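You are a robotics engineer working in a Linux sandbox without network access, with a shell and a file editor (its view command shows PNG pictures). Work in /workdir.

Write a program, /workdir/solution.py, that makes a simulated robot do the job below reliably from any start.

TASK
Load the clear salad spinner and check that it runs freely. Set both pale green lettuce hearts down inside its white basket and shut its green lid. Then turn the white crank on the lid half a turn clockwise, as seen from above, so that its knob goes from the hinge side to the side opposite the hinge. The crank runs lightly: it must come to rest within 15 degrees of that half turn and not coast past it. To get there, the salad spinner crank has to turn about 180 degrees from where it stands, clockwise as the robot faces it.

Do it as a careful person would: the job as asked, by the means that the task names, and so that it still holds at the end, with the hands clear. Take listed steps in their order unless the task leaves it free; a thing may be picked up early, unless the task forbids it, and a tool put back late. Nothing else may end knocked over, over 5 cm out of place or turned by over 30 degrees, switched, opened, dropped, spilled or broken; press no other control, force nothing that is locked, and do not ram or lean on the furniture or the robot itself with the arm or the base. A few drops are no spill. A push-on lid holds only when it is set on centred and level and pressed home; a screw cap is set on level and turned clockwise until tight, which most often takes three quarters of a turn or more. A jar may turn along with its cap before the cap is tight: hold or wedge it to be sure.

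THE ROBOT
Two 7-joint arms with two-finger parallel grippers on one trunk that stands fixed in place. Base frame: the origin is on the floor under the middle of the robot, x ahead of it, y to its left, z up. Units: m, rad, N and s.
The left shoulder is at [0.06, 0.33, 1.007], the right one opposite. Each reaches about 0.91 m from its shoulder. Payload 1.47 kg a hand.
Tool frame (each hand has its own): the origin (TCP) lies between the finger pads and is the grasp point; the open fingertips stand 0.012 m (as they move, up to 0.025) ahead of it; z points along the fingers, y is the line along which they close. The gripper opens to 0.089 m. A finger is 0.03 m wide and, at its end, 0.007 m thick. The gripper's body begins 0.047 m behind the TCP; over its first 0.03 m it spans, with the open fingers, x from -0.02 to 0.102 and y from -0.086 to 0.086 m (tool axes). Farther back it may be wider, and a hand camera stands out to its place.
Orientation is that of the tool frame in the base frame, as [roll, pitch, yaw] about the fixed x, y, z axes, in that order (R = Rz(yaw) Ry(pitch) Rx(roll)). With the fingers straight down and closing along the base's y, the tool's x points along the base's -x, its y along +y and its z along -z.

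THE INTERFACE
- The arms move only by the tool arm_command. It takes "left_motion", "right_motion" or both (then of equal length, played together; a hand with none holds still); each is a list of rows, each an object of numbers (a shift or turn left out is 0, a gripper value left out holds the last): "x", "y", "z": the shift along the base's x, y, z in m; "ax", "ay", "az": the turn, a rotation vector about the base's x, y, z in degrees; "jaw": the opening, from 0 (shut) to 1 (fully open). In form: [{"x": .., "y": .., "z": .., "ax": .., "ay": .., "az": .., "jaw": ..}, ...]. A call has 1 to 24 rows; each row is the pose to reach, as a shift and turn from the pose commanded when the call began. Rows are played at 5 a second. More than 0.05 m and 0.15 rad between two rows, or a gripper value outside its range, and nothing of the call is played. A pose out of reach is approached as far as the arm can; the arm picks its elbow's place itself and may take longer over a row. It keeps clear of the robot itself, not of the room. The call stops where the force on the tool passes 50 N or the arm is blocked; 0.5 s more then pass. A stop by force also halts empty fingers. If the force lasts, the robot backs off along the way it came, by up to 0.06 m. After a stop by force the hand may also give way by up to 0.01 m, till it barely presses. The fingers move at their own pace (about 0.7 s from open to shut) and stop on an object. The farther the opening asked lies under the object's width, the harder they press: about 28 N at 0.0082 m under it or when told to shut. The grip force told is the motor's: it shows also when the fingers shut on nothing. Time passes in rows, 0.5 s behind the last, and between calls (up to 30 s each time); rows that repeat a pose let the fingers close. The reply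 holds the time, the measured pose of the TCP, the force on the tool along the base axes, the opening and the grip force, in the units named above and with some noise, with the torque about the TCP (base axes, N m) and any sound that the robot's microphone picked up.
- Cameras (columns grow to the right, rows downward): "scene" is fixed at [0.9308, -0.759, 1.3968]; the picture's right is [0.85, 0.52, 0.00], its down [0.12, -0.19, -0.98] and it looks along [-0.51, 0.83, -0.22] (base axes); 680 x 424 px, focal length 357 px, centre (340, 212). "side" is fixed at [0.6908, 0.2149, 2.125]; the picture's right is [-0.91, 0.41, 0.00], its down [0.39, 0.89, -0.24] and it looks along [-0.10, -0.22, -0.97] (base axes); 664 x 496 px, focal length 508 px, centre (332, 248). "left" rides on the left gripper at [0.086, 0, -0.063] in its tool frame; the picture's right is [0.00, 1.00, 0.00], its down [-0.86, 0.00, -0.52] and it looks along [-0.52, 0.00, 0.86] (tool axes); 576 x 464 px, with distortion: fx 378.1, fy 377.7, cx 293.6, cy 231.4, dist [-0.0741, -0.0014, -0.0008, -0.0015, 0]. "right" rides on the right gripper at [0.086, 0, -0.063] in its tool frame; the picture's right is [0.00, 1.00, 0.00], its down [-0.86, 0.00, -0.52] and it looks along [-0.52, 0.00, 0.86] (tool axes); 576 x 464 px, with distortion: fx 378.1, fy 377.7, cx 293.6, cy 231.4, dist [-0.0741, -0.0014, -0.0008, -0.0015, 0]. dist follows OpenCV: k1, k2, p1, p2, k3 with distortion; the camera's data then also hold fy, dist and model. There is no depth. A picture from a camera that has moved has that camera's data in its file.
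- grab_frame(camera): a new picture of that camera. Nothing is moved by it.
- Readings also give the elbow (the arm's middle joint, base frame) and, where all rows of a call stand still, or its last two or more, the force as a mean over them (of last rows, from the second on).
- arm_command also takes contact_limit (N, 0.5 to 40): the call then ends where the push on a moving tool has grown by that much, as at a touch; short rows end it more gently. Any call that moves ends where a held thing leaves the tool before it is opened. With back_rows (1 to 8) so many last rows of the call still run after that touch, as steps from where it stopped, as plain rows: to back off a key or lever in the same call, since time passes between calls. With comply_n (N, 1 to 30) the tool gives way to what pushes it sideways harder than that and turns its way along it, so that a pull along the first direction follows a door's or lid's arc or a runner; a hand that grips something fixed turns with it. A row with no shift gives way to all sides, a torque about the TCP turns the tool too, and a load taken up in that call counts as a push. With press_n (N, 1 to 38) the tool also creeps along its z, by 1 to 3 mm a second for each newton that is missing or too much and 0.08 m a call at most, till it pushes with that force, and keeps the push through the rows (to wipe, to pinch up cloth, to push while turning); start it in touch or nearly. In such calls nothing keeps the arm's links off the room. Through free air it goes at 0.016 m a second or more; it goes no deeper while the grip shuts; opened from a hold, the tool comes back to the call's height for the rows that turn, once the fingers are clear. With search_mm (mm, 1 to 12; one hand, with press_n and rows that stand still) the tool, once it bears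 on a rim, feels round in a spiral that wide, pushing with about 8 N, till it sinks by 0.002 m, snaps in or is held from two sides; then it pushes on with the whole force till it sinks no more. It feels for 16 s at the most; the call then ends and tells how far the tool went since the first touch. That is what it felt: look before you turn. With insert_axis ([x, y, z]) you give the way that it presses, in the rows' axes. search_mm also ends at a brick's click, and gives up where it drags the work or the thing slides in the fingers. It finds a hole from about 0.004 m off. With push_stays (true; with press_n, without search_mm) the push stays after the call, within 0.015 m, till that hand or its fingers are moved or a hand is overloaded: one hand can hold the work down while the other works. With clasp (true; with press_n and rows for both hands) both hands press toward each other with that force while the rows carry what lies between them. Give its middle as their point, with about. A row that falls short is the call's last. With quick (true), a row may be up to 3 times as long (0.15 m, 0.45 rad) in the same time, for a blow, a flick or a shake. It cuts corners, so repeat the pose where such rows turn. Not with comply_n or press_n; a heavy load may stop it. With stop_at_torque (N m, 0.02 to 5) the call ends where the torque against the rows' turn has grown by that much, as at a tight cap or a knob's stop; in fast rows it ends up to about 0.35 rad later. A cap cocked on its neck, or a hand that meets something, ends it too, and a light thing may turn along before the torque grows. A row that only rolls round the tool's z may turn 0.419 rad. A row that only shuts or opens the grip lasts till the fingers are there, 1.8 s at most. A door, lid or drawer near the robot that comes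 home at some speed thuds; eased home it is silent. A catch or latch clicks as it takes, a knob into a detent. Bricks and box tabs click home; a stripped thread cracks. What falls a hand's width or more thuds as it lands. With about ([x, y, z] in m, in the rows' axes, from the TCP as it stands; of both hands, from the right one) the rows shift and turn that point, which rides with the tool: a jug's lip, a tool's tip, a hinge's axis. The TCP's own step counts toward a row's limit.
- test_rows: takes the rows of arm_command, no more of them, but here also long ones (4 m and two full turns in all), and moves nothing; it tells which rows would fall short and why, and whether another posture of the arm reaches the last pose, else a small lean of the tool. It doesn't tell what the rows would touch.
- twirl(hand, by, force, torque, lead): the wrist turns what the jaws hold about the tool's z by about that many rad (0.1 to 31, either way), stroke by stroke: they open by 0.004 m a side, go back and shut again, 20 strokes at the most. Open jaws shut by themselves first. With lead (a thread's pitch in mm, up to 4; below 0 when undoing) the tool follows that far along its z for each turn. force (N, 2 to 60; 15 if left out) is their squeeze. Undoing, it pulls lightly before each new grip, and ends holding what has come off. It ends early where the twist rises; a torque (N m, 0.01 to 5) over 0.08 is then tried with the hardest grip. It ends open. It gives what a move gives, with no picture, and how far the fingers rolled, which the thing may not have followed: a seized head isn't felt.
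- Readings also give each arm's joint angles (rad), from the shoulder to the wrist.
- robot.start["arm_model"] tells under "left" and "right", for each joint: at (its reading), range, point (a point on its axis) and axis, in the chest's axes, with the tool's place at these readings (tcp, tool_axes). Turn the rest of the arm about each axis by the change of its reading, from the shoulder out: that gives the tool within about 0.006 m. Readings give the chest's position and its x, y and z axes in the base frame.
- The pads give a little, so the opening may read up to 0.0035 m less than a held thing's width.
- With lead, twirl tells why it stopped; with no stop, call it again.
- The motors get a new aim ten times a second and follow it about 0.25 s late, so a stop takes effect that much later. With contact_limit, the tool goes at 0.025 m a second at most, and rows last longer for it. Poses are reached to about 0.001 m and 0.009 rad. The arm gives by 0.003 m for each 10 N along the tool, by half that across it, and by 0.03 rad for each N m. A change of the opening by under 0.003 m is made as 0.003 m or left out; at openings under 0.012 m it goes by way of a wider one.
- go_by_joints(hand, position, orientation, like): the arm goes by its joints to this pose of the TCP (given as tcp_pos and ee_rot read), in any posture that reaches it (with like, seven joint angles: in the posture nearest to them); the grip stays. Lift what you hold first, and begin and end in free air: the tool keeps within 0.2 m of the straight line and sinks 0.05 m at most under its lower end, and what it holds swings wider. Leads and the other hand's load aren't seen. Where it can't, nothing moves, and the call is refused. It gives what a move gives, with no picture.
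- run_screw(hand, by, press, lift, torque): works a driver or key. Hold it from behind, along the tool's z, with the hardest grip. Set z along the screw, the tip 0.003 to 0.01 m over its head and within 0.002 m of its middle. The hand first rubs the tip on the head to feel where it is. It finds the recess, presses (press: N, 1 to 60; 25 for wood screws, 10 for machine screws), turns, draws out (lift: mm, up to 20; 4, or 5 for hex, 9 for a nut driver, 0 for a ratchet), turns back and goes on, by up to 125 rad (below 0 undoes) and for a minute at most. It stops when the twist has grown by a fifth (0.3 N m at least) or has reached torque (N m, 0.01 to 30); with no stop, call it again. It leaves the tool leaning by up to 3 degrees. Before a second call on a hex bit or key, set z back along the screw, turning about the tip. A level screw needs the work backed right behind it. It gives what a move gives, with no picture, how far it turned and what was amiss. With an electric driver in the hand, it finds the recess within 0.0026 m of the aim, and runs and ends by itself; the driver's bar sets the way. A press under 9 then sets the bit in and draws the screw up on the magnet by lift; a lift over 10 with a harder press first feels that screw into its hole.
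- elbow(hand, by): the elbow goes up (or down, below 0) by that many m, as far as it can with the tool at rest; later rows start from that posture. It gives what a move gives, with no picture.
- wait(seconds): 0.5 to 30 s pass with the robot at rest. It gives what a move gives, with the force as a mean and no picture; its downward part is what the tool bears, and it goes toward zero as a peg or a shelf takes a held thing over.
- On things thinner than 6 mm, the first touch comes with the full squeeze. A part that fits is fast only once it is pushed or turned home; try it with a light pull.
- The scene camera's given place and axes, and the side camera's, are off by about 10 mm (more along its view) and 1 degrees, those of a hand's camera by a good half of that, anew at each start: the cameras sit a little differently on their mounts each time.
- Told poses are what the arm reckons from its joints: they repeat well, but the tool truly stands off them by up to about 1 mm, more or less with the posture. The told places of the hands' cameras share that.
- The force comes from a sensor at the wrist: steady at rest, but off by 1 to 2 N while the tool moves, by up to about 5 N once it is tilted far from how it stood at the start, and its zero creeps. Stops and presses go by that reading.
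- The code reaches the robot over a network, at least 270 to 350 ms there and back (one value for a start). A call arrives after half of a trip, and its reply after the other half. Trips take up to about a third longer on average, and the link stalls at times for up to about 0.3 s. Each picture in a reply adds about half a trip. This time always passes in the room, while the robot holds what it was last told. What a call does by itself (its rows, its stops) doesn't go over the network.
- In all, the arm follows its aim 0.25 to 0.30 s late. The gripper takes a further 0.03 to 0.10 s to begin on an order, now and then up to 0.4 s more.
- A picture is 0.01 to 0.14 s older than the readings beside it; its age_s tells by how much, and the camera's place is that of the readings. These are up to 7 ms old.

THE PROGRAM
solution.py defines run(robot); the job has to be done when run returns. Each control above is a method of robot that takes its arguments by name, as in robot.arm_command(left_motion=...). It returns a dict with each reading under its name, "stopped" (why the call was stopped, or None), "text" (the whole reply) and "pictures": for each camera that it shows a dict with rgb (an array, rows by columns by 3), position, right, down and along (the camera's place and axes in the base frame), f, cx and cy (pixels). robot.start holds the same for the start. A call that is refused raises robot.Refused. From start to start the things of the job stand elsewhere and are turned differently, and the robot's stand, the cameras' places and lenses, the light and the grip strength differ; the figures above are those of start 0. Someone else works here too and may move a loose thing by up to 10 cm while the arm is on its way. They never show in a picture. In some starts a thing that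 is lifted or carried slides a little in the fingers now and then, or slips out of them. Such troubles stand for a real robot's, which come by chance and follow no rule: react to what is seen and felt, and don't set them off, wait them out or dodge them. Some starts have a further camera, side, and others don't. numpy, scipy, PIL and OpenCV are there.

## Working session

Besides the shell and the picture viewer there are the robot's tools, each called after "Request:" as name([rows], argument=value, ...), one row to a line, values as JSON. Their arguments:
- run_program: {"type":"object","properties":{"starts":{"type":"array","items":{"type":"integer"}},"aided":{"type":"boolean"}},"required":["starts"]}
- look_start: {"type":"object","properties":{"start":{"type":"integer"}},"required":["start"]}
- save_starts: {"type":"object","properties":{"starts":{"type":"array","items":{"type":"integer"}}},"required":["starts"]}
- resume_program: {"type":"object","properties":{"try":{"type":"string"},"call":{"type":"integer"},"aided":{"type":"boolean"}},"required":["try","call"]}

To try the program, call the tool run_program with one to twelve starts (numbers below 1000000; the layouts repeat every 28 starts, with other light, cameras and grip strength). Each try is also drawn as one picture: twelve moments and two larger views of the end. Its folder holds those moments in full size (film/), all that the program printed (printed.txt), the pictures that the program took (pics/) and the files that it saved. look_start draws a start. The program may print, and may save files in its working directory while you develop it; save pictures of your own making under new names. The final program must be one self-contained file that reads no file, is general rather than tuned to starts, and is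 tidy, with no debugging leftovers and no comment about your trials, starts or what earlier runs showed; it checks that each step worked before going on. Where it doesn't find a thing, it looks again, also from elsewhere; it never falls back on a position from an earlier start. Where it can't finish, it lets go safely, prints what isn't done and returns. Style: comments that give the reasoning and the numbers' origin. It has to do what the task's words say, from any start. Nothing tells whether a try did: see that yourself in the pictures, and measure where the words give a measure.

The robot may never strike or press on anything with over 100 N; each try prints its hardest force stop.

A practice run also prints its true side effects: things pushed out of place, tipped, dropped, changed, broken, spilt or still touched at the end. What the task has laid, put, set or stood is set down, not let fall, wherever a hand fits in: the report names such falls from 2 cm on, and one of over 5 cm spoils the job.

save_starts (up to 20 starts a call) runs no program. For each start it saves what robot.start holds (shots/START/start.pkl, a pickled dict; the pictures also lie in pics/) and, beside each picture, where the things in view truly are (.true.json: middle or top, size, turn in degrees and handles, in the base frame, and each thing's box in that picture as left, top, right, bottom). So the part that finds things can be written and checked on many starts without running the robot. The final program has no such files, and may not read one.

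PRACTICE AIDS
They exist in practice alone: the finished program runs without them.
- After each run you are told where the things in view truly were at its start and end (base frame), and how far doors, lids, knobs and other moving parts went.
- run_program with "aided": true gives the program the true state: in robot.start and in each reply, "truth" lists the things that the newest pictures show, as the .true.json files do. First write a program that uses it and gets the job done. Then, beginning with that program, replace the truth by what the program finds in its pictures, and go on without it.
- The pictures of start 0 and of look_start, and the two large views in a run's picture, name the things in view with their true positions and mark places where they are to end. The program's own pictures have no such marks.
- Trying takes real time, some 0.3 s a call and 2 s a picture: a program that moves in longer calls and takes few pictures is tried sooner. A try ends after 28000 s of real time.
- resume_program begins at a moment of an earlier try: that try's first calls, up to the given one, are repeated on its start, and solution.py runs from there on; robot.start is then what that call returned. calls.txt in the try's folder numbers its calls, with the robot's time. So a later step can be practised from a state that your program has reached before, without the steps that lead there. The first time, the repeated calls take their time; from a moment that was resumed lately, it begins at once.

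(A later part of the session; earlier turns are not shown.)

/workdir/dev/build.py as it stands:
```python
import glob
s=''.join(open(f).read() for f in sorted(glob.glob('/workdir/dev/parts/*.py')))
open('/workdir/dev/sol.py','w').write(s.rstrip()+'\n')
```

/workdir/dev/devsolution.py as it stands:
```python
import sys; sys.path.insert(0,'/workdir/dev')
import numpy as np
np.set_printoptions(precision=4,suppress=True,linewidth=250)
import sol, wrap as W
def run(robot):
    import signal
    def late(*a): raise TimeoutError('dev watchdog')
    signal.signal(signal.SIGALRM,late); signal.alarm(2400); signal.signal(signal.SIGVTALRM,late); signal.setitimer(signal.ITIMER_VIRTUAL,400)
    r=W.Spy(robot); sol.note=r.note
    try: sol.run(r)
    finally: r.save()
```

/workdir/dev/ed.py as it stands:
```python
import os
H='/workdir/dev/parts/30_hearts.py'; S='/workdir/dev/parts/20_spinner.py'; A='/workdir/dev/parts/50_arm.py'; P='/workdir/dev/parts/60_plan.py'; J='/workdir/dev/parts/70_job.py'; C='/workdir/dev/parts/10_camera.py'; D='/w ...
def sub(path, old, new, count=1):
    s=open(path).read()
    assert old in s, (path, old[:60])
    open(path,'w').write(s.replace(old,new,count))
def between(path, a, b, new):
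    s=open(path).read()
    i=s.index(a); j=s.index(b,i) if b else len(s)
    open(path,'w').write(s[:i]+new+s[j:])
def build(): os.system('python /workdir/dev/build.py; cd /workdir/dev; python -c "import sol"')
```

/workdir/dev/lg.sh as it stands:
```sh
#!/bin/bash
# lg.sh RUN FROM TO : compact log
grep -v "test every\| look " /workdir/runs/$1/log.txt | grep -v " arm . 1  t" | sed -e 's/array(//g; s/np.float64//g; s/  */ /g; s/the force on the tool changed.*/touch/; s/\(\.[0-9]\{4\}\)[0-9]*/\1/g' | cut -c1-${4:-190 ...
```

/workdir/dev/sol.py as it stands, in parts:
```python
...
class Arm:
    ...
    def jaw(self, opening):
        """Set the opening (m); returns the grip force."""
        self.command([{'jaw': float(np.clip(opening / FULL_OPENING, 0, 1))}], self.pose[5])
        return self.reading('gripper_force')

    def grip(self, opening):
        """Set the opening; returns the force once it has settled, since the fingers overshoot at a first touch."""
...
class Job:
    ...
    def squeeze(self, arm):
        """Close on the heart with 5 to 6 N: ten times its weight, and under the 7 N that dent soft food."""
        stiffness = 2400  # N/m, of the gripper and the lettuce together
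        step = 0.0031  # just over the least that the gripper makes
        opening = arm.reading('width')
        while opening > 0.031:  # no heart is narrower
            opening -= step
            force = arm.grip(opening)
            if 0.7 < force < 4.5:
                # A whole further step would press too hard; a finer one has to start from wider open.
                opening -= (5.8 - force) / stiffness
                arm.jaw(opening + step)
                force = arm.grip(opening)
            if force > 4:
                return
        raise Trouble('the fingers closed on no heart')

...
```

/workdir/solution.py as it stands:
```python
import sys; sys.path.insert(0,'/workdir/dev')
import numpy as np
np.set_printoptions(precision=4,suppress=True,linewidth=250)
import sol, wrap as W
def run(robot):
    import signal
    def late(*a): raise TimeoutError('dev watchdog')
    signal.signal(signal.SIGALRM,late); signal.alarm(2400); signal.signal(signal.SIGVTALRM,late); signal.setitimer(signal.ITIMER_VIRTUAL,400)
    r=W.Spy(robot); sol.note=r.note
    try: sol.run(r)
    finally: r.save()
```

Request:
run_program(starts=[165,167,193,147])

```text
start 165: the program ran to its end; ended at 293 s after 154 calls; force stops 0; side effects: none; picture: runs/032_start165/film.png
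truly, at the start (base frame, m): lettuce heart middle [0.675, 0.39, 0.932], turned 64.0 degrees; salad spinner basket inside top [0.65, -0.05, 0.926], turned -90.0 degrees; lettuce heart middle [0.824, -0.272, 0.93], turned 9.0 degrees; salad spinner lid middle [0.782, -0.05, 1.172], turned to 90.0 degrees (shut 0.0, open 100.0); salad spinner crank middle [0.808, -0.05, 1.137], turned to -90.0 degrees (shut 0.0, open 360.0)
truly, at the end (base frame, m): lettuce heart middle [0.65, -0.073, 0.948], turned 61.0 degrees; salad spinner basket inside top [0.65, -0.05, 0.926], turned -53.0 degrees; lettuce heart middle [0.631, -0.016, 0.946], turned 75.0 degrees; salad spinner lid middle [0.646, -0.05, 1.044], turned to -0.0 degrees (shut 0.0, open 100.0); salad spinner crank middle [0.619, -0.05, 1.07], turned to 89.9 degrees (shut 0.0, open 360.0)
truly, parts that move: salad spinner lid turns from 0 (shut) to 100 (open) degrees: 90 at the start, -0 to 90 on the way, -0 at the end; salad spinner crank turns from 0 (shut) to 360 (open) degrees: -90 at the start, -90 to 89.9 on the way, 89.9 at the end; salad spinner basket turns from 0 (shut) to 360 (open) degrees: -0 at the start, -1 to 683.3 on the way, 683.3 at the end; dumpling press lever turns from 0 (shut) to 105 (open) degrees: 105 at the start, 105 to 105 on the way, 105 at the end; peninsula top drawer slides from 0 (shut) to 408 (open) mm: 0 at the start, 0 to 0 on the way, 0 at the end; peninsula third drawer slides from 0 (shut) to 408 (open) mm: 0 at the start, 0 to 0 on the way, 0 at the end; coffee mill crank turns from 0 (shut) to 360 (open) degrees: 0 at the start, 0 to 0 on the way, 0 at the end; coffee mill drawer slides from 0 (shut) to 75 (open) mm: 0 at the start, 0 to 0 on the way, 0 at the end
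Done: both hearts are in the basket, the lid is shut and the crank has made half a turn.

start 167: the program ran to its end; ended at 272 s after 137 calls; force stops 0; side effects: none; picture: runs/032_start167/film.png
truly, at the start (base frame, m): lettuce heart middle [0.666, 0.419, 0.932], turned 61.0 degrees; salad spinner basket inside top [0.7, 0.0, 0.926], turned -90.0 degrees; lettuce heart middle [0.596, -0.466, 0.93], turned 153.0 degrees; salad spinner lid middle [0.832, 0.0, 1.172], turned to 90.0 degrees (shut 0.0, open 100.0); salad spinner crank middle [0.858, 0.0, 1.137], turned to -90.0 degrees (shut 0.0, open 360.0)
truly, at the end (base frame, m): lettuce heart middle [0.702, 0.045, 0.95], turned 75.0 degrees; salad spinner basket inside top [0.698, 0.001, 0.926], turned -59.0 degrees; lettuce heart middle [0.727, -0.011, 0.946], turned -167.0 degrees; salad spinner lid middle [0.695, 0.001, 1.044], turned to -0.0 degrees (shut 0.0, open 100.0); salad spinner crank middle [0.667, 0.001, 1.07], turned to 89.3 degrees (shut 0.0, open 360.0)
truly, parts that move: salad spinner lid turns from 0 (shut) to 100 (open) degrees: 90 at the start, -0 to 90 on the way, -0 at the end; salad spinner crank turns from 0 (shut) to 360 (open) degrees: -90 at the start, -90 to 89.3 on the way, 89.3 at the end; salad spinner basket turns from 0 (shut) to 360 (open) degrees: -0 at the start, -0 to 688.2 on the way, 688.2 at the end; coffee mill crank turns from 0 (shut) to 360 (open) degrees: 0 at the start, 0 to 0 on the way, 0 at the end; coffee mill drawer slides from 0 (shut) to 75 (open) mm: 0 at the start, 0 to 0 on the way, 0 at the end; peninsula top drawer slides from 0 (shut) to 408 (open) mm: 0 at the start, 0 to 0 on the way, 0 at the end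; dumpling press lever turns from 0 (shut) to 105 (open) degrees: 105 at the start, 105 to 105 on the way, 105 at the end
Done: both hearts are in the basket, the lid is shut and the crank has made half a turn.

start 193: the program ran to its end; ended at 306 s after 156 calls; force stops 0; side effects: none; picture: runs/032_start193/film.png
truly, at the start (base frame, m): lettuce heart middle [0.675, 0.39, 0.932], turned 64.0 degrees; salad spinner basket inside top [0.65, -0.05, 0.926], turned -90.0 degrees; lettuce heart middle [0.824, -0.272, 0.93], turned 9.0 degrees; salad spinner lid middle [0.782, -0.05, 1.172], turned to 90.0 degrees (shut 0.0, open 100.0); salad spinner crank middle [0.808, -0.05, 1.137], turned to -90.0 degrees (shut 0.0, open 360.0)
truly, at the end (base frame, m): lettuce heart middle [0.653, -0.074, 0.948], turned 65.0 degrees; salad spinner basket inside top [0.65, -0.05, 0.926], turned -49.0 degrees; lettuce heart middle [0.627, -0.013, 0.946], turned 98.0 degrees; salad spinner lid middle [0.646, -0.05, 1.044], turned to -0.0 degrees (shut 0.0, open 100.0); salad spinner crank middle [0.618, -0.051, 1.07], turned to 88.6 degrees (shut 0.0, open 360.0)
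truly, parts that move: salad spinner lid turns from 0 (shut) to 100 (open) degrees: 90 at the start, -0 to 90 on the way, -0 at the end; salad spinner crank turns from 0 (shut) to 360 (open) degrees: -90 at the start, -90 to 88.6 on the way, 88.6 at the end; salad spinner basket turns from 0 (shut) to 360 (open) degrees: -0 at the start, -0.5 to 679.5 on the way, 679.5 at the end; dumpling press lever turns from 0 (shut) to 105 (open) degrees: 105 at the start, 105 to 105 on the way, 105 at the end; peninsula top drawer slides from 0 (shut) to 408 (open) mm: 0 at the start, 0 to 0 on the way, 0 at the end; peninsula third drawer slides from 0 (shut) to 408 (open) mm: 0 at the start, 0 to 0 on the way, 0 at the end; coffee mill crank turns from 0 (shut) to 360 (open) degrees: 0 at the start, 0 to 0 on the way, 0 at the end; coffee mill drawer slides from 0 (shut) to 75 (open) mm: 0 at the start, 0 to 0 on the way, 0 at the end
Done: both hearts are in the basket, the lid is shut and the crank has made half a turn.

start 147: the program ran to its end; ended at 275 s after 141 calls; force stops 0; side effects: none; picture: runs/032_start147/film.png
truly, at the start (base frame, m): lettuce heart middle [0.694, 0.339, 0.932], turned -10.0 degrees; salad spinner basket inside top [0.65, -0.1, 0.926], turned -90.0 degrees; lettuce heart middle [0.558, -0.368, 0.93], turned 138.0 degrees; salad spinner lid middle [0.782, -0.1, 1.172], turned to 90.0 degrees (shut 0.0, open 100.0); salad spinner crank middle [0.808, -0.1, 1.137], turned to -90.0 degrees (shut 0.0, open 360.0)
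truly, at the end (base frame, m): lettuce heart middle [0.671, -0.061, 0.95], turned 50.0 degrees; salad spinner basket inside top [0.649, -0.1, 0.926], turned -46.0 degrees; lettuce heart middle [0.623, -0.116, 0.946], turned 172.0 degrees; salad spinner lid middle [0.645, -0.1, 1.044], turned to -0.0 degrees (shut 0.0, open 100.0); salad spinner crank middle [0.618, -0.102, 1.07], turned to 88.3 degrees (shut 0.0, open 360.0)
truly, parts that move: salad spinner lid turns from 0 (shut) to 100 (open) degrees: 90 at the start, -0 to 90 on the way, -0 at the end; salad spinner crank turns from 0 (shut) to 360 (open) degrees: -90 at the start, -90 to 88.3 on the way, 88.3 at the end; salad spinner basket turns from 0 (shut) to 360 (open) degrees: -0 at the start, -1.4 to 676.3 on the way, 676.3 at the end; coffee mill crank turns from 0 (shut) to 360 (open) degrees: 0 at the start, 0 to 0 on the way, 0 at the end; coffee mill drawer slides from 0 (shut) to 75 (open) mm: 0 at the start, 0 to 0 on the way, 0 at the end; peninsula top drawer slides from 0 (shut) to 408 (open) mm: 0 at the start, 0 to 0 on the way, 0 at the end; peninsula third drawer slides from 0 (shut) to 408 (open) mm: 0 at the start, 0 to 0 on the way, 0 at the end; dumpling press lever turns from 0 (shut) to 105 (open) degrees: 105 at the start, 105 to 105 on the way, 105 at the end
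Done: both hearts are in the basket, the lid is shut and the crank has made half a turn.
```

```bash
cd /workdir; for s in 165 193; do dev/lg.sh 032_start$s 17 36 170 | sed -e 's/ e 1\.[0-9]* q \[[^]]*\]//' | grep -v "wai \|# shaft"; echo; done; for s in 165 167 193 147; do grep -h "# track\|# close\|# joint\|# press\|# felt\|# landed\|# knob" runs/032_start$s/log.txt | sed -e 's/ *#//; s/\(\.[0-9]\{3\}\)[0-9]*/\1/g; s/  */ /g' | tr '\n' ';'; echo; echo; done
```

```text
 # heart [0.6753 0.3864 0.9312] 0.0026 True 0.0020
 # grasp left [ 0.6739 0.3862 0.9378 6.4279 7.6604 50. ] [ 0.6655 0.3762 1.0117 6.4279 7.6604 50. ] 0.0636 10 0
28 arm L 10 t 61.1 p [0.6659, 0.3765, 1.0113] F [-0.4, 0.2, -0.2] w 0.064 0.0
 # still 1.0 1.0
30 arm L 8 {'contact_limit': 2.5} t 65.4 p [0.6734, 0.3865, 0.9382] F [-0.4, 0.0, -0.3] w 0.064 0.0
 # still 1.0 0.9923
39 arm L 4 t 77.0 p [0.6655, 0.3762, 1.0111] F [-0.6, 0.3, -0.7] w 0.0481 6.9
41 arm L 16 t 81.8 p [0.6376, -0.0664, 1.0969] F [-0.4, 0.5, -0.6] w 0.0481 7.3
42 arm L 14 {'contact_limit': 2} t 87.9 p [0.6375, -0.0659, 0.9694] F [-0.5, -0.2, -0.7] w 0.0481 7.3
43 arm L 13 {'contact_limit': 2} t 90.6 p [0.6373, -0.0659, 0.9551] F [-0.7, 0.1, 0.1] w 0.0481 6.9 stopped in row 10 (left 
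 # landed -0.0021
45 arm L 11 t 95.0 p [0.6374, -0.0658, 1.0964] F [-0.3, 0.6, -0.2] w 0.0583 0.0
47 arm L 9 t 98.2 p [0.6175, -0.0229, 1.1273] F [-0.8, 0.1, -0.5] w 0.0883 0.0
 # inside [([ 0.6347, -0.0695, 0.9472]), (0.0026))]
50 arm L 13 t 102.8 p [0.3307, 0.3292, 1.36] F [-0.2, -0.3, -0.3] w 0.0883 0.0
52 arm R 9 t 106.0 p [0.5434, -0.1056, 1.2761] F [-0.6, -0.3, -0.4] w 0.0888 0.0
 # track [ 0.6506 -0.0473 -0.792 90.2225]
55 arm R 12 t 110.9 p [0.7934, -0.2971, 1.1045] F [-0.5, 0.0, 0.3] w 0.0888 0.0

 # heart [0.6748 0.3849 0.9307] 0.0027 True 0.0018
 # grasp left [ 0.6734 0.3846 0.9372 6.4279 7.6604 50. ] [ 0.665 0.3746 1.0111 6.4279 7.6604 50. ] 0.0640 10 0
28 arm L 10 t 61.5 p [0.6648, 0.3746, 1.0125] F [-0.2, -0.4, 0.2] w 0.064 0.0
 # still 1.0 1.0
30 arm L 8 {'contact_limit': 2.5} t 66.1 p [0.6729, 0.3845, 0.9362] F [0.0, -0.3, 0.0] w 0.064 0.0
 # still 1.0 0.9533
39 arm L 4 t 78.0 p [0.6652, 0.3749, 1.0102] F [0.0, -0.2, -0.8] w 0.048 6.8
41 arm L 16 t 82.8 p [0.6361, -0.0693, 1.0966] F [0.2, -0.4, -0.5] w 0.048 6.9
42 arm L 14 {'contact_limit': 2} t 88.8 p [0.6362, -0.0688, 0.9698] F [0.2, -0.3, -0.3] w 0.048 6.0
43 arm L 13 {'contact_limit': 2} t 91.9 p [0.6366, -0.0691, 0.9536] F [0.0, -0.1, 0.5] w 0.048 6.8 stopped in row 11 (left h
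 # landed -0.0030
45 arm L 11 t 96.4 p [0.636, -0.0688, 1.0966] F [0.2, -0.5, 0.3] w 0.0583 0.0
47 arm L 9 t 99.7 p [0.6169, -0.0261, 1.1259] F [0.0, -0.4, 0.5] w 0.0889 0.0
 # inside [([ 0.6346, -0.0732, 0.9467]), (0.0025))]
50 arm L 13 t 104.4 p [0.3306, 0.3299, 1.3597] F [0.2, -0.5, 0.2] w 0.0889 0.1
52 arm R 9 t 107.5 p [0.5429, -0.1096, 1.2771] F [0.0, -0.5, 0.3] w 0.0889 0.0
 # track [ 0.6501 -0.0457 -1.8519 90.0428]
55 arm R 11 t 112.8 p [0.7906, -0.298, 1.1034] F [0.4, 0.0, 0.6] w 0.0889 0.0

 track [ 0.652 -0.045 -1.516 90.405 ]; landed -0.002; track [ 0.650 -0.047 -0.792 90.222]; landed 0.000; track [ 0.650 -0.047 -0.894 90.065]; close [ 0.651 -0.050 -0.014 89.795]; joint [ 0.651 -0.05 -0.099 89.809]; track None; track [ 0.650 -0.051 0.361 59.193]; close [ 0.654 -0.049 -0.599 58.641]; joint [ 0.653 -0.049 -0.378 58.750]; track [ 0.651 -0.050 0.088 3.296 ]; press 12 0.009 -0.000; felt -0.001; track [ 0.651 -0.050 -0.484 0.576]; knob -0.014 -0.469; track [ 0.651 -0.050 -0.578 0.532]; knob 180.100 179.320;

 track [ 0.700 0.002 -1.063 90.264]; landed -0.003; track [ 0.701 0.002 -0.923 90.475]; landed -0.002; track [ 0.701 0.001 -0.607 90.272]; close [ 0.694 0.016 -7.185 90.510]; joint [ 0.701 0.001 -0.780 90.111]; track [ 0.702 0.000 -1.361 59.716]; close [ 0.701 0. -1.060 59.721]; joint [ 0.702 0.000 -1.272 59.757]; track [ 0.700 0.000 -0.98 3.203]; press 12 -0.001 -0.001; felt -0.001; track [ 0.700 0.000 -1.199 0.441]; knob 358.705 0.095; track [ 0.699 0.000 -1.377 0.397]; knob 180.027 178.595;

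 track [ 0.651 -0.048 -0.916 90.116]; landed -0.003; track [ 0.650 -0.045 -1.851 90.042]; landed -0.000; track [ 0.649 -0.046 -1.436 90.108]; close [ 0.650 -0.050 -0.367 89.655]; joint [ 0.650 -0.049 -0.438 89.691]; track [ 0.652 -0.050 -0.424 59.272]; close [ 0.652 -0.050 -0.435 59.225]; joint [ 0.653 -0.050 -0.434 59.211]; track [ 0.650 -0.051 0.204 3.383]; press 12 -0.000 -0.000; felt -0.000; track [ 0.650 -0.051 -0.312 0.796]; knob 360.074 -0.387; track [ 0.650 -0.051 -0.465 0.758 ]; knob 181.440 178.093;

 track [ 0.652 -0.1 -0.376 89.879]; landed 0.002; track [ 0.652 -0.096 -1.528 90.160]; landed -0.001; track [ 0.652 -0.100 -0.441 90.019]; close [ 0.652 -0.101 -0.136 89.710]; joint [ 0.652 -0.101 -0.100 89.736]; track [ 0.655 -0.102 -0.037 59.154]; close [ 0.654 -0.101 -0.112 59.154]; joint [ 0.655 -0.102 -0.034 59.157]; track [ 0.651 -0.102 0.493 3.598]; press 12 0.000 0.000; felt -9.914e-05; track [ 0.651 -0.102 0.108 0.902]; knob 0.625 -0.517; track [ 0.651 -0.102 0.119 1.259]; knob 181.736 178.382;
```

```bash
cd /workdir; for s in 165 193; do dev/lg.sh 032_start$s 37 60 170 | sed -e 's/ e 1\.[0-9]* q \[[^]]*\]//' | grep -v "wai \|# shaft"; echo; done
```

```text
 # heart [ 0.8262 -0.2732 0.9313] 0.0028 True 0.0010
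 # grasp right [ 0.8222 -0.275 0.9403 25.3148 0.402 10. ] [ 0.8214 -0.27 1.0151 25.3148 0.402 10. ] 0.0606 25 -4
60 arm R 6 t 116.0 p [0.8216, -0.272, 1.0156] F [-0.2, -1.1, 0.6] w 0.0608 0.1
 # still 1.0 1.0
62 arm R 8 {'contact_limit': 2.5} t 120.2 p [0.8218, -0.2721, 0.9531] F [0.0, 0.4, 1.1] w 0.0608 0.0 stopped in row 8 (righ
 # draw [-0.166 0.9861 -0. ] 0.2146 0.0222
64 arm R 10 {'contact_limit': 2.5} t 124.0 p [0.8155, -0.2425, 0.9562] F [0.0, -0.3, 0.3] w 0.0608 0.1
66 arm R 3 t 126.7 p [0.8167, -0.2449, 1.0147] F [0.0, -0.2, 0.3] w 0.0608 0.0
68 arm R 8 t 129.6 p [0.792, -0.2956, 1.1036] F [0.1, 0.3, 0.3] w 0.0888 0.0
 # heart [ 0.8265 -0.2543 0.9313] 0.0029 True 0.0188
 # grasp right [ 0.8234 -0.2554 0.94 20.3621 -1.1776 8. ] [ 0.7973 -0.2539 1.0103 20.3621 -1.1776 8. ] 0.0603 20 -4
73 arm R 7 t 135.1 p [0.7981, -0.2552, 1.0099] F [0.1, -0.1, 0.3] w 0.0599 0.1
 # still 1.0 1.0
75 arm R 8 {'contact_limit': 2.5} t 139.4 p [0.8225, -0.2549, 0.9396] F [0.1, -0.2, 0.1] w 0.0599 0.0
 # still 0.9655 0.7857
88 arm R 4 t 155.9 p [0.7976, -0.2535, 1.0098] F [0.1, 0.0, -0.6] w 0.0435 12.4
90 arm R 16 t 160.3 p [0.658, -0.0143, 1.0978] F [0.1, -0.1, -0.5] w 0.0435 12.3
91 arm R 14 {'contact_limit': 2} t 166.3 p [0.6571, -0.0117, 0.9698] F [-0.3, -0.1, -0.2] w 0.0435 12.3
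92 arm R 13 {'contact_limit': 2} t 168.8 p [0.6577, -0.0125, 0.9578] F [-0.2, 0.0, 0.2] w 0.0435 12.3 stopped in row 8 (righ

 # heart [ 0.8256 -0.2747 0.9307] 0.0029 True 0.0007
 # grasp right [ 0.8216 -0.2764 0.9397 25.3148 0.402 10. ] [ 0.8208 -0.2714 1.0145 25.3148 0.402 10. ] 0.0605 25 -4
60 arm R 6 t 119.0 p [0.8205, -0.2715, 1.0125] F [0.2, 0.1, 0.5] w 0.0607 0.0
 # still 1.0 1.0
62 arm R 8 {'contact_limit': 2.5} t 123.2 p [0.8221, -0.2758, 0.9531] F [0.5, 0.2, 1.6] w 0.0607 0.1 stopped in row 8 (righ
 # draw [-0.1581 0.9874 -0. ] 0.2141 0.0205
64 arm R 10 {'contact_limit': 2.5} t 127.3 p [0.8162, -0.2454, 0.9557] F [0.7, 0.0, 0.6] w 0.0607 0.0
66 arm R 3 t 130.0 p [0.8168, -0.2454, 1.0148] F [0.2, 0.1, 0.6] w 0.0607 0.0
68 arm R 9 t 134.0 p [0.7912, -0.2977, 1.1042] F [0.0, 0.2, 0.1] w 0.0889 0.1
 # heart [ 0.8261 -0.2591 0.9308] 0.0029 True 0.0156
 # grasp right [ 0.823 -0.2601 0.9395 20.3086 -1.8875 6. ] [ 0.797 -0.2577 1.0098 20.3086 -1.8875 6. ] 0.0606 20 -4
73 arm R 7 t 140.6 p [0.7974, -0.2577, 1.0087] F [-0.1, 0.2, 0.3] w 0.0607 0.0
 # still 1.0 1.0
75 arm R 8 {'contact_limit': 2.5} t 145.1 p [0.8225, -0.2604, 0.9386] F [0.0, 0.0, 0.6] w 0.0607 0.0
 # still 0.9135 0.9300
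87 arm R 4 t 162.4 p [0.7977, -0.2578, 1.0086] F [0.4, -0.2, -0.7] w 0.0436 6.3
89 arm R 17 t 167.2 p [0.6564, -0.0122, 1.0978] F [0.0, 0.1, -0.1] w 0.0436 6.8
90 arm R 14 {'contact_limit': 2} t 173.3 p [0.6563, -0.0124, 0.9684] F [-0.1, -0.1, 0.5] w 0.0436 6.7
91 arm R 12 {'contact_limit': 2} t 175.9 p [0.6573, -0.0121, 0.9564] F [0.1, 0.3, 0.8] w 0.0436 7.1 stopped in row 9 (right
 # landed -0.0003
```

```bash
cd /workdir; grep -E "^(7[6-9]|8[0-8]) " runs/032_start165/log.txt | sed -e 's/  */ /g; s/ e 1\.[0-9]* q \[[^]]*\]//' | cut -c1-150; echo; for r in runs/029_* runs/030_* runs/032_*; do grep -B1 " arm . 4 t" $r/log.txt | grep wai | sed -e 's/.* w \([0-9.]*\) \([0-9.]*\) e.*/\1:\2/' | tr '\n' ' '; done; echo; grep -E "^(3[2-9]|4[0-2]) " runs/030_start167/log.txt | sed -e 's/  */ /g; s/ e 1\.[0-9]* q \[[^]]*\]//' | cut -c1-150
```

```text
76 look right # 18
77 arm R 1 t 141.4 p [0.8225, -0.255, 0.9397] F [-0.2, -0.1, 0.2] w 0.0567 0.0
78 arm R 1 t 142.5 p [0.8225, -0.2551, 0.9398] F [-0.1, -0.1, 0.3] w 0.054 0.0
79 arm R 1 t 144.0 p [0.8225, -0.255, 0.9397] F [0.0, -0.1, 0.2] w 0.0508 0.1
80 arm R 1 t 145.1 p [0.8225, -0.2551, 0.9397] F [0.0, 0.1, 0.2] w 0.0481 0.0
81 arm R 1 t 146.1 p [0.8225, -0.255, 0.9398] F [-0.2, 0.3, 0.2] w 0.0448 2.5
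82 wai R 0 {'seconds': 0.5} t 147.4 p [0.8225, -0.255, 0.9398] F [-0.2, 0.2, 0.1] w 0.0448 2.4
83 arm R 1 t 148.5 p [0.8225, -0.255, 0.9398] F [-0.1, 0.4, 0.2] w 0.0448 1.7
84 arm R 1 t 150.3 p [0.8225, -0.255, 0.9398] F [-0.3, 0.0, 0.2] w 0.0448 3.8
85 wai R 0 {'seconds': 0.5} t 151.7 p [0.8225, -0.255, 0.9398] F [0.0, -0.1, 0.0] w 0.0448 2.9
86 arm R 1 t 152.9 p [0.8224, -0.2549, 0.94] F [-0.2, 0.0, 0.4] w 0.0435 12.8
87 wai R 0 {'seconds': 0.5} t 154.2 p [0.8224, -0.255, 0.94] F [-0.4, 0.3, 0.6] w 0.0435 12.4
88 arm R 4 t 155.9 p [0.7976, -0.2535, 1.0098] F [0.1, 0.0, -0.6] w 0.0435 12.4


32 arm R 1 t 65.7 p [0.594, -0.4616, 0.9386] F [-0.2, 0.2, 0.2] w 0.0547 0.2
33 arm R 1 t 67.3 p [0.5939, -0.4616, 0.9386] F [0.0, 0.1, 0.2] w 0.0519 0.1
34 arm R 1 t 68.9 p [0.594, -0.4616, 0.9386] F [0.0, 0.1, 0.3] w 0.0489 0.0
35 arm R 1 t 70.0 p [0.5939, -0.4616, 0.9386] F [-0.1, 0.0, 0.4] w 0.0461 0.2
36 arm R 1 t 71.6 p [0.5938, -0.4618, 0.9389] F [-0.2, 0.0, 0.6] w 0.0424 24.4
37 wai R 0 {'seconds': 0.5} t 73.0 p [0.5938, -0.4617, 0.9389] F [0.1, 0.0, 0.2] w 0.0435 2.9
38 wai R 0 {'seconds': 0.5} t 74.3 p [0.5938, -0.4617, 0.9389] F [-0.2, 0.0, 0.4] w 0.0435 2.9
39 arm R 1 t 75.4 p [0.5938, -0.4617, 0.9389] F [-0.2, 0.0, 0.1] w 0.0435 3.2
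40 arm R 1 t 76.7 p [0.5938, -0.4617, 0.9389] F [0.0, 0.0, 0.5] w 0.0433 8.6
41 wai R 0 {'seconds': 0.5} t 78.0 p [0.5938, -0.4617, 0.9389] F [-0.2, 0.0, 0.5] w 0.0433 8.2
42 arm R 4 t 79.7 p [0.583, -0.4566, 1.0128] F [0.0, 0.0, -0.7] w 0.0433 8.5
```

```bash
cd /workdir/dev; python - <<'EOF'
from ed import *
sub(J,'''                # A whole further step would press too hard; a finer one has to start from wider open.
                opening -= (5.8 - force) / stiffness
                arm.jaw(opening + step)
                force = arm.grip(opening)
            if force > 4:
''','''                # A whole further step would press too hard; a finer one has to start from a step wider.
                arm.jaw(opening + step)
                opening -= (6 - force) / stiffness
                force = arm.grip(opening)
            if force > 3.5:
''')
sub(J,'''"""Close on the heart with 5 to 6 N: ten times its weight, and under the 7 N that dent soft food."""''','''"""Close on the heart with about 6 N: over ten times its weight, and under the 7 N that dent soft food."""''')
build()
EOF
cd ..; cp dev/devsolution.py solution.py
```

```text
(no output)
```

Request:
run_program(starts=[131,134,2,148,149,151,152])

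```text
start 131: the program ran to its end; ended at 277 s after 139 calls; force stops 0; side effects: none; picture: runs/033_start131/film.png
truly, at the start (base frame, m): lettuce heart middle [0.614, 0.384, 0.932], turned 61.0 degrees; salad spinner basket inside top [0.65, 0.05, 0.926], turned -90.0 degrees; lettuce heart middle [0.628, -0.389, 0.93], turned 162.0 degrees; salad spinner lid middle [0.782, 0.05, 1.172], turned to 90.0 degrees (shut 0.0, open 100.0); salad spinner crank middle [0.808, 0.05, 1.137], turned to -90.0 degrees (shut 0.0, open 360.0)
truly, at the end (base frame, m): lettuce heart middle [0.677, 0.047, 0.948], turned 128.0 degrees; salad spinner basket inside top [0.649, 0.049, 0.926], turned -50.0 degrees; lettuce heart middle [0.616, 0.035, 0.946], turned -133.0 degrees; salad spinner lid middle [0.645, 0.049, 1.044], turned to -0.0 degrees (shut 0.0, open 100.0); salad spinner crank middle [0.618, 0.049, 1.07], turned to 88.2 degrees (shut 0.0, open 360.0)
truly, parts that move: salad spinner lid turns from 0 (shut) to 100 (open) degrees: 90 at the start, -0 to 90 on the way, -0 at the end; salad spinner crank turns from 0 (shut) to 360 (open) degrees: -90 at the start, -90 to 88.2 on the way, 88.2 at the end; salad spinner basket turns from 0 (shut) to 360 (open) degrees: -0 at the start, -0 to 679 on the way, 679 at the end; peninsula top drawer slides from 0 (shut) to 408 (open) mm: 0 at the start, 0 to 0 on the way, 0 at the end; dumpling press lever turns from 0 (shut) to 105 (open) degrees: 105 at the start, 105 to 105 on the way, 105 at the end; peninsula third drawer slides from 0 (shut) to 408 (open) mm: 0 at the start, 0 to 0 on the way, 0 at the end; coffee mill crank turns from 0 (shut) to 360 (open) degrees: 0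 at the start, 0 to 0 on the way, 0 at the end; coffee mill drawer slides from 0 (shut) to 75 (open) mm: 0 at the start, 0 to 0 on the way, 0 at the end
Done: both hearts are in the basket, the lid is shut and the crank has made half a turn.

start 134: the program ran to its end; ended at 295 s after 144 calls; force stops 0; side effects: none; picture: runs/033_start134/film.png
truly, at the start (base frame, m): lettuce heart middle [0.674, 0.338, 0.932], turned -13.0 degrees; salad spinner basket inside top [0.65, 0.0, 0.926], turned -90.0 degrees; lettuce heart middle [0.552, -0.484, 0.93], turned -88.0 degrees; salad spinner lid middle [0.782, 0.0, 1.172], turned to 90.0 degrees (shut 0.0, open 100.0); salad spinner crank middle [0.808, 0.0, 1.137], turned to -90.0 degrees (shut 0.0, open 360.0)
truly, at the end (base frame, m): lettuce heart middle [0.639, -0.035, 0.948], turned 66.0 degrees; salad spinner basket inside top [0.65, 0.0, 0.926], turned -52.0 degrees; lettuce heart middle [0.627, 0.027, 0.946], turned -3.0 degrees; salad spinner lid middle [0.646, 0.0, 1.044], turned to -0.0 degrees (shut 0.0, open 100.0); salad spinner crank middle [0.619, -0.001, 1.07], turned to 88.8 degrees (shut 0.0, open 360.0)
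truly, parts that move: salad spinner lid turns from 0 (shut) to 100 (open) degrees: 90 at the start, -0 to 90 on the way, -0 at the end; salad spinner crank turns from 0 (shut) to 360 (open) degrees: -90 at the start, -90 to 88.8 on the way, 88.8 at the end; salad spinner basket turns from 0 (shut) to 360 (open) degrees: -0 at the start, -0 to 681.6 on the way, 681.6 at the end; coffee mill crank turns from 0 (shut) to 360 (open) degrees: 0 at the start, 0 to 0 on the way, 0 at the end; coffee mill drawer slides from 0 (shut) to 75 (open) mm: 0 at the start, 0 to 0 on the way, 0 at the end; peninsula top drawer slides from 0 (shut) to 408 (open) mm: 0 at the start, 0 to 0 on the way, 0 at the end; peninsula third drawer slides from 0 (shut) to 408 (open) mm: 0 at the start, 0 to 0 on the way, 0 at the end; dumpling press lever turns from 0 (shut) to 105 (open) degrees: 105 at the start, 105 to 105 on the way, 105 at the end
Done: both hearts are in the basket, the lid is shut and the crank has made half a turn.

start 2: the program ran to its end; ended at 287 s after 139 calls; force stops 0; side effects: none; picture: runs/033_start2/film.png
truly, at the start (base frame, m): lettuce heart middle [0.579, 0.345, 0.932], turned -90.0 degrees; salad spinner basket inside top [0.65, 0.05, 0.926], turned -90.0 degrees; lettuce heart middle [0.657, -0.306, 0.93], turned 2.0 degrees; salad spinner lid middle [0.782, 0.05, 1.172], turned to 90.0 degrees (shut 0.0, open 100.0); salad spinner crank middle [0.808, 0.05, 1.137], turned to -90.0 degrees (shut 0.0, open 360.0)
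truly, at the end (base frame, m): lettuce heart middle [0.647, 0.015, 0.948], turned -48.0 degrees; salad spinner basket inside top [0.65, 0.049, 0.926], turned -48.0 degrees; lettuce heart middle [0.673, 0.083, 0.946], turned 29.0 degrees; salad spinner lid middle [0.646, 0.049, 1.044], turned to -0.0 degrees (shut 0.0, open 100.0); salad spinner crank middle [0.619, 0.049, 1.07], turned to 89.0 degrees (shut 0.0, open 360.0)
truly, parts that move: salad spinner lid turns from 0 (shut) to 100 (open) degrees: 90 at the start, -0 to 90 on the way, -0 at the end; salad spinner crank turns from 0 (shut) to 360 (open) degrees: -90 at the start, -90 to 89 on the way, 89 at the end; salad spinner basket turns from 0 (shut) to 360 (open) degrees: -0 at the start, -0.4 to 678.2 on the way, 678.2 at the end; peninsula top drawer slides from 0 (shut) to 408 (open) mm: 0 at the start, 0 to 0 on the way, 0 at the end; dumpling press lever turns from 0 (shut) to 105 (open) degrees: 105 at the start, 105 to 105 on the way, 105 at the end; peninsula third drawer slides from 0 (shut) to 408 (open) mm: 0 at the start, 0 to 0 on the way, 0 at the end; coffee mill crank turns from 0 (shut) to 360 (open) degrees: 0 at the start, 0 to 0 on the way, 0 at the end; coffee mill drawer slides from 0 (shut) to 75 (open) mm: 0 at the start, 0 to 0 on the way, 0 at the end
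Done: both hearts are in the basket, the lid is shut and the crank has made half a turn.

start 148: the program ran to its end; ended at 292 s after 148 calls; force stops 0; side effects: none; picture: runs/033_start148/film.png
truly, at the start (base frame, m): lettuce heart middle [0.618, 0.408, 0.932], turned -4.0 degrees; salad spinner basket inside top [0.65, 0.05, 0.926], turned -90.0 degrees; lettuce heart middle [0.73, -0.423, 0.93], turned 86.0 degrees; salad spinner lid middle [0.782, 0.05, 1.172], turned to 90.0 degrees (shut 0.0, open 100.0); salad spinner crank middle [0.808, 0.05, 1.137], turned to -90.0 degrees (shut 0.0, open 360.0)
truly, at the end (base frame, m): lettuce heart middle [0.614, 0.061, 0.948], turned -12.0 degrees; salad spinner basket inside top [0.65, 0.05, 0.926], turned -65.0 degrees; lettuce heart middle [0.678, 0.033, 0.946], turned 96.0 degrees; salad spinner lid middle [0.646, 0.05, 1.044], turned to -0.0 degrees (shut 0.0, open 100.0); salad spinner crank middle [0.619, 0.051, 1.07], turned to 91.2 degrees (shut 0.0, open 360.0)
truly, parts that move: salad spinner lid turns from 0 (shut) to 100 (open) degrees: 90 at the start, -0 to 90 on the way, -0 at the end; salad spinner crank turns from 0 (shut) to 360 (open) degrees: -90 at the start, -90 to 91.2 on the way, 91.2 at the end; salad spinner basket turns from 0 (shut) to 360 (open) degrees: -0 at the start, -0 to 694.5 on the way, 694.5 at the end; coffee mill crank turns from 0 (shut) to 360 (open) degrees: 0 at the start, 0 to 0 on the way, 0 at the end; nutcracker lever turns from 0 (shut) to 105 (open) degrees: 105 at the start, 105 to 105 on the way, 105 at the end; coffee mill drawer slides from 0 (shut) to 75 (open) mm: 0 at the start, 0 to 0 on the way, 0 at the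 end; peninsula top drawer slides from 0 (shut) to 408 (open) mm: 0 at the start, 0 to 0 on the way, 0 at the end; dumpling press lever turns from 0 (shut) to 105 (open) degrees: 105 at the start, 105 to 105 on the way, 105 at the end
Done: both hearts are in the basket, the lid is shut and the crank has made half a turn.

start 149: the program ran to its end; ended at 274 s after 133 calls; force stops 0; side effects: none; picture: runs/033_start149/film.png
truly, at the start (base frame, m): lettuce heart middle [0.661, 0.248, 0.932], turned 12.0 degrees; salad spinner basket inside top [0.65, 0.0, 0.926], turned -90.0 degrees; lettuce heart middle [0.578, -0.458, 0.93], turned 141.0 degrees; salad spinner lid middle [0.782, 0.0, 1.172], turned to 90.0 degrees (shut 0.0, open 100.0); salad spinner crank middle [0.808, 0.0, 1.137], turned to -90.0 degrees (shut 0.0, open 360.0)
truly, at the end (base frame, m): lettuce heart middle [0.643, -0.025, 0.948], turned 42.0 degrees; salad spinner basket inside top [0.649, 0.001, 0.926], turned -72.0 degrees; lettuce heart middle [0.617, 0.025, 0.946], turned 168.0 degrees; salad spinner lid middle [0.645, 0.001, 1.044], turned to -0.0 degrees (shut 0.0, open 100.0); salad spinner crank middle [0.618, 0.003, 1.07], turned to 93.4 degrees (shut 0.0, open 360.0)
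truly, parts that move: salad spinner lid turns from 0 (shut) to 100 (open) degrees: 90 at the start, -0 to 90 on the way, -0 at the end; salad spinner crank turns from 0 (shut) to 360 (open) degrees: -90 at the start, -90 to 93.4 on the way, 93.4 at the end; salad spinner basket turns from 0 (shut) to 360 (open) degrees: -0 at the start, -0.6 to 701.7 on the way, 701.7 at the end; peninsula top drawer slides from 0 (shut) to 408 (open) mm: 0 at the start, 0 to 0 on the way, 0 at the end; dumpling press lever turns from 0 (shut) to 105 (open) degrees: 105 at the start, 105 to 105 on the way, 105 at the end; coffee mill drawer slides from 0 (shut) to 75 (open) mm: 0 at the start, 0 to 0 on the way, 0 at the end; peninsula third drawer slides from 0 (shut) to 408 (open) mm: 0 at the start, 0 to 0 on the way, 0 at the end; coffee mill crank turns from 0 (shut) to 360 (open) degrees: 0 at the start, 0 to 0 on the way, 0 at the end
Done: both hearts are in the basket, the lid is shut and the crank has made half a turn.

start 151: the program ran to its end; ended at 276 s after 134 calls; force stops 0; side effects: none; picture: runs/033_start151/film.png
truly, at the start (base frame, m): lettuce heart middle [0.582, 0.491, 0.932], turned -110.0 degrees; salad spinner basket inside top [0.65, 0.05, 0.926], turned -90.0 degrees; lettuce heart middle [0.534, -0.342, 0.93], turned 67.0 degrees; salad spinner lid middle [0.782, 0.05, 1.172], turned to 90.0 degrees (shut 0.0, open 100.0); salad spinner crank middle [0.808, 0.05, 1.137], turned to -90.0 degrees (shut 0.0, open 360.0)
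truly, at the end (base frame, m): lettuce heart middle [0.615, 0.028, 0.948], turned -115.0 degrees; salad spinner basket inside top [0.65, 0.05, 0.926], turned -54.0 degrees; lettuce heart middle [0.679, 0.041, 0.946], turned 117.0 degrees; salad spinner lid middle [0.646, 0.05, 1.044], turned to -0.0 degrees (shut 0.0, open 100.0); salad spinner crank middle [0.618, 0.05, 1.07], turned to 89.5 degrees (shut 0.0, open 360.0)
truly, parts that move: salad spinner lid turns from 0 (shut) to 100 (open) degrees: 90 at the start, -0 to 90 on the way, -0 at the end; salad spinner crank turns from 0 (shut) to 360 (open) degrees: -90 at the start, -90 to 89.5 on the way, 89.5 at the end; salad spinner basket turns from 0 (shut) to 360 (open) degrees: -0 at the start, -0.9 to 683.1 on the way, 683.1 at the end; coffee mill crank turns from 0 (shut) to 360 (open) degrees: 0 at the start, 0 to 0 on the way, 0 at the end; coffee mill drawer slides from 0 (shut) to 75 (open) mm: 0 at the start, 0 to 0 on the way, 0 at the end; peninsula top drawer slides from 0 (shut) to 408 (open) mm: 0 at the start, 0 to 0 on the way, 0 at the end; dumpling press lever turns from 0 (shut) to 105 (open) degrees: 105 at the start, 105 to 105 on the way, 105 at the end; nutcracker lever turns from 0 (shut) to 105 (open) degrees: 105 at the start, 105 to 105 on the way, 105 at the end
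Done: both hearts are in the basket, the lid is shut and the crank has made half a turn.

start 152: the program ran to its end; ended at 293 s after 151 calls; force stops 0; side effects: none; picture: runs/033_start152/film.png
truly, at the start (base frame, m): lettuce heart middle [0.664, 0.388, 0.932], turned 170.0 degrees; salad spinner basket inside top [0.65, 0.0, 0.926], turned -90.0 degrees; lettuce heart middle [0.641, -0.485, 0.93], turned 119.0 degrees; salad spinner lid middle [0.782, 0.0, 1.172], turned to 90.0 degrees (shut 0.0, open 100.0); salad spinner crank middle [0.808, 0.0, 1.137], turned to -90.0 degrees (shut 0.0, open 360.0)
truly, at the end (base frame, m): lettuce heart middle [0.618, 0.002, 0.948], turned -145.0 degrees; salad spinner basket inside top [0.65, 0.0, 0.926], turned -50.0 degrees; lettuce heart middle [0.685, -0.016, 0.946], turned -170.0 degrees; salad spinner lid middle [0.646, 0.0, 1.044], turned to -0.0 degrees (shut 0.0, open 100.0); salad spinner crank middle [0.619, 0.0, 1.07], turned to 89.9 degrees (shut 0.0, open 360.0)
truly, parts that move: salad spinner lid turns from 0 (shut) to 100 (open) degrees: 90 at the start, -0 to 90 on the way, -0 at the end; salad spinner crank turns from 0 (shut) to 360 (open) degrees: -90 at the start, -90 to 89.9 on the way, 89.9 at the end; salad spinner basket turns from 0 (shut) to 360 (open) degrees: -0 at the start, -6.6 to 679.6 on the way, 679.6 at the end; dumpling press lever turns from 0 (shut) to 105 (open) degrees: 105 at the start, 105 to 105 on the way, 105 at the end; peninsula top drawer slides from 0 (shut) to 408 (open) mm: 0 at the start, 0 to 0 on the way, 0 at the end; peninsula third drawer slides from 0 (shut) to 408 (open) mm: 0 at the start, 0 to 0 on the way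, 0 at the end; coffee mill crank turns from 0 (shut) to 360 (open) degrees: 0 at the start, 0 to 0 on the way, 0 at the end; coffee mill drawer slides from 0 (shut) to 75 (open) mm: 0 at the start, 0 to 0 on the way, 0 at the end
Done: both hearts are in the basket, the lid is shut and the crank has made half a turn.
```

```bash
cd /workdir; python dev/final.py; cp solution.py dev/good_v2.py; cat dev/dropsolution.py; cat dev/final.py
```

```text
1520 lines; longest 122
"""dev only: lets go of the heart on the way, to exercise the recovery"""
import sys; sys.path.insert(0,'/workdir/dev')
import numpy as np
np.set_printoptions(precision=4,suppress=True,linewidth=250)
import sol, wrap as W
def run(robot):
    import signal
    def late(*a): raise TimeoutError('dev watchdog')
    signal.signal(signal.SIGALRM,late); signal.alarm(2400); signal.signal(signal.SIGVTALRM,late); signal.setitimer(signal.ITIMER_VIRTUAL,400)
    r=W.Spy(robot); sol.note=r.note
    rng=np.random.default_rng(); plain=sol.Job.travel; done=set()
    def travel(job,arm,goal,opening=None,load=None,**o):
        if load is None or job.laid in done: return plain(job,arm,goal,opening,load,**o)
        done.add(job.laid)
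        route=sol.plan_route(arm,goal,np.vstack([sol.hand_balls(0.05),load]),job.spinner,job.clutter)[0]
        steps=sol.in_steps([arm.pose]+route,0.03)
        dist=np.linalg.norm(steps[:,:2]-job.spinner.centre[:2],axis=1)
        want=rng.uniform(*DIST); k=int(np.argmax(dist<want)) if (dist<want).any() else len(steps)-1
        rows=arm.rows(steps[:k+1][:24]); rows[max(len(rows)-2,0)]['jaw']=0.8
        arm.command(rows,steps[k][5]); r.note('DEV DROP at',dist[k])
        raise sol.Trouble('dev drop')
    sol.Job.travel=travel
    sol.Job.shut_lid=sol.Job.turn_crank=lambda job: None
    try: sol.run(r)
    finally: r.save()
DIST=(0.03,0.1)
"""writes the self-contained /workdir/solution.py"""
import re,subprocess
subprocess.run(['python','/workdir/dev/build.py'])
s=open('/workdir/dev/sol.py').read()
s=s.replace("def note(*words):\n    pass\n\n\n","")
s=re.sub(r"^ *note\(.*\)\n","",s,flags=re.M)
assert 'note(' not in s
compile(s,'solution.py','exec')
open('/workdir/solution.py','w').write(s)
print(len(s.splitlines()),'lines; longest',max(map(len,s.splitlines())))
```

```bash
cd /workdir; ls; ls dev; wc -l solution.py; cmp solution.py dev/good_v2.py; cat dev/dropsolution.py
```

```text
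dev
pics
runs
shots
solution.py
start0
view
__pycache__
build.py
cam.py
data.py
devsolution.py
dropsolution.py
ed.py
final.py
good_v1.py
good_v2.py
lg.sh
montage.py
o1.py
o2.py
parts
parts_v1
runmont.py
sol.py
t_cal.py
t_col.py
t_dims.py
t_glass.py
t_per.py
t_plan.py
t_tr.py
wrap.py
xlib.py
1520 solution.py
"""dev only: lets go of the heart on the way, to exercise the recovery"""
import sys; sys.path.insert(0,'/workdir/dev')
import numpy as np
np.set_printoptions(precision=4,suppress=True,linewidth=250)
import sol, wrap as W
def run(robot):
    import signal
    def late(*a): raise TimeoutError('dev watchdog')
    signal.signal(signal.SIGALRM,late); signal.alarm(2400); signal.signal(signal.SIGVTALRM,late); signal.setitimer(signal.ITIMER_VIRTUAL,400)
    r=W.Spy(robot); sol.note=r.note
    rng=np.random.default_rng(); plain=sol.Job.travel; done=set()
    def travel(job,arm,goal,opening=None,load=None,**o):
        if load is None or job.laid in done: return plain(job,arm,goal,opening,load,**o)
        done.add(job.laid)
        route=sol.plan_route(arm,goal,np.vstack([sol.hand_balls(0.05),load]),job.spinner,job.clutter)[0]
        steps=sol.in_steps([arm.pose]+route,0.03)
        dist=np.linalg.norm(steps[:,:2]-job.spinner.centre[:2],axis=1)
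        want=rng.uniform(*DIST); k=int(np.argmax(dist<want)) if (dist<want).any() else len(steps)-1
        rows=arm.rows(steps[:k+1][:24]); rows[max(len(rows)-2,0)]['jaw']=0.8
        arm.command(rows,steps[k][5]); r.note('DEV DROP at',dist[k])
        raise sol.Trouble('dev drop')
    sol.Job.travel=travel
    sol.Job.shut_lid=sol.Job.turn_crank=lambda job: None
    try: sol.run(r)
    finally: r.save()
DIST=(0.03,0.1)
```

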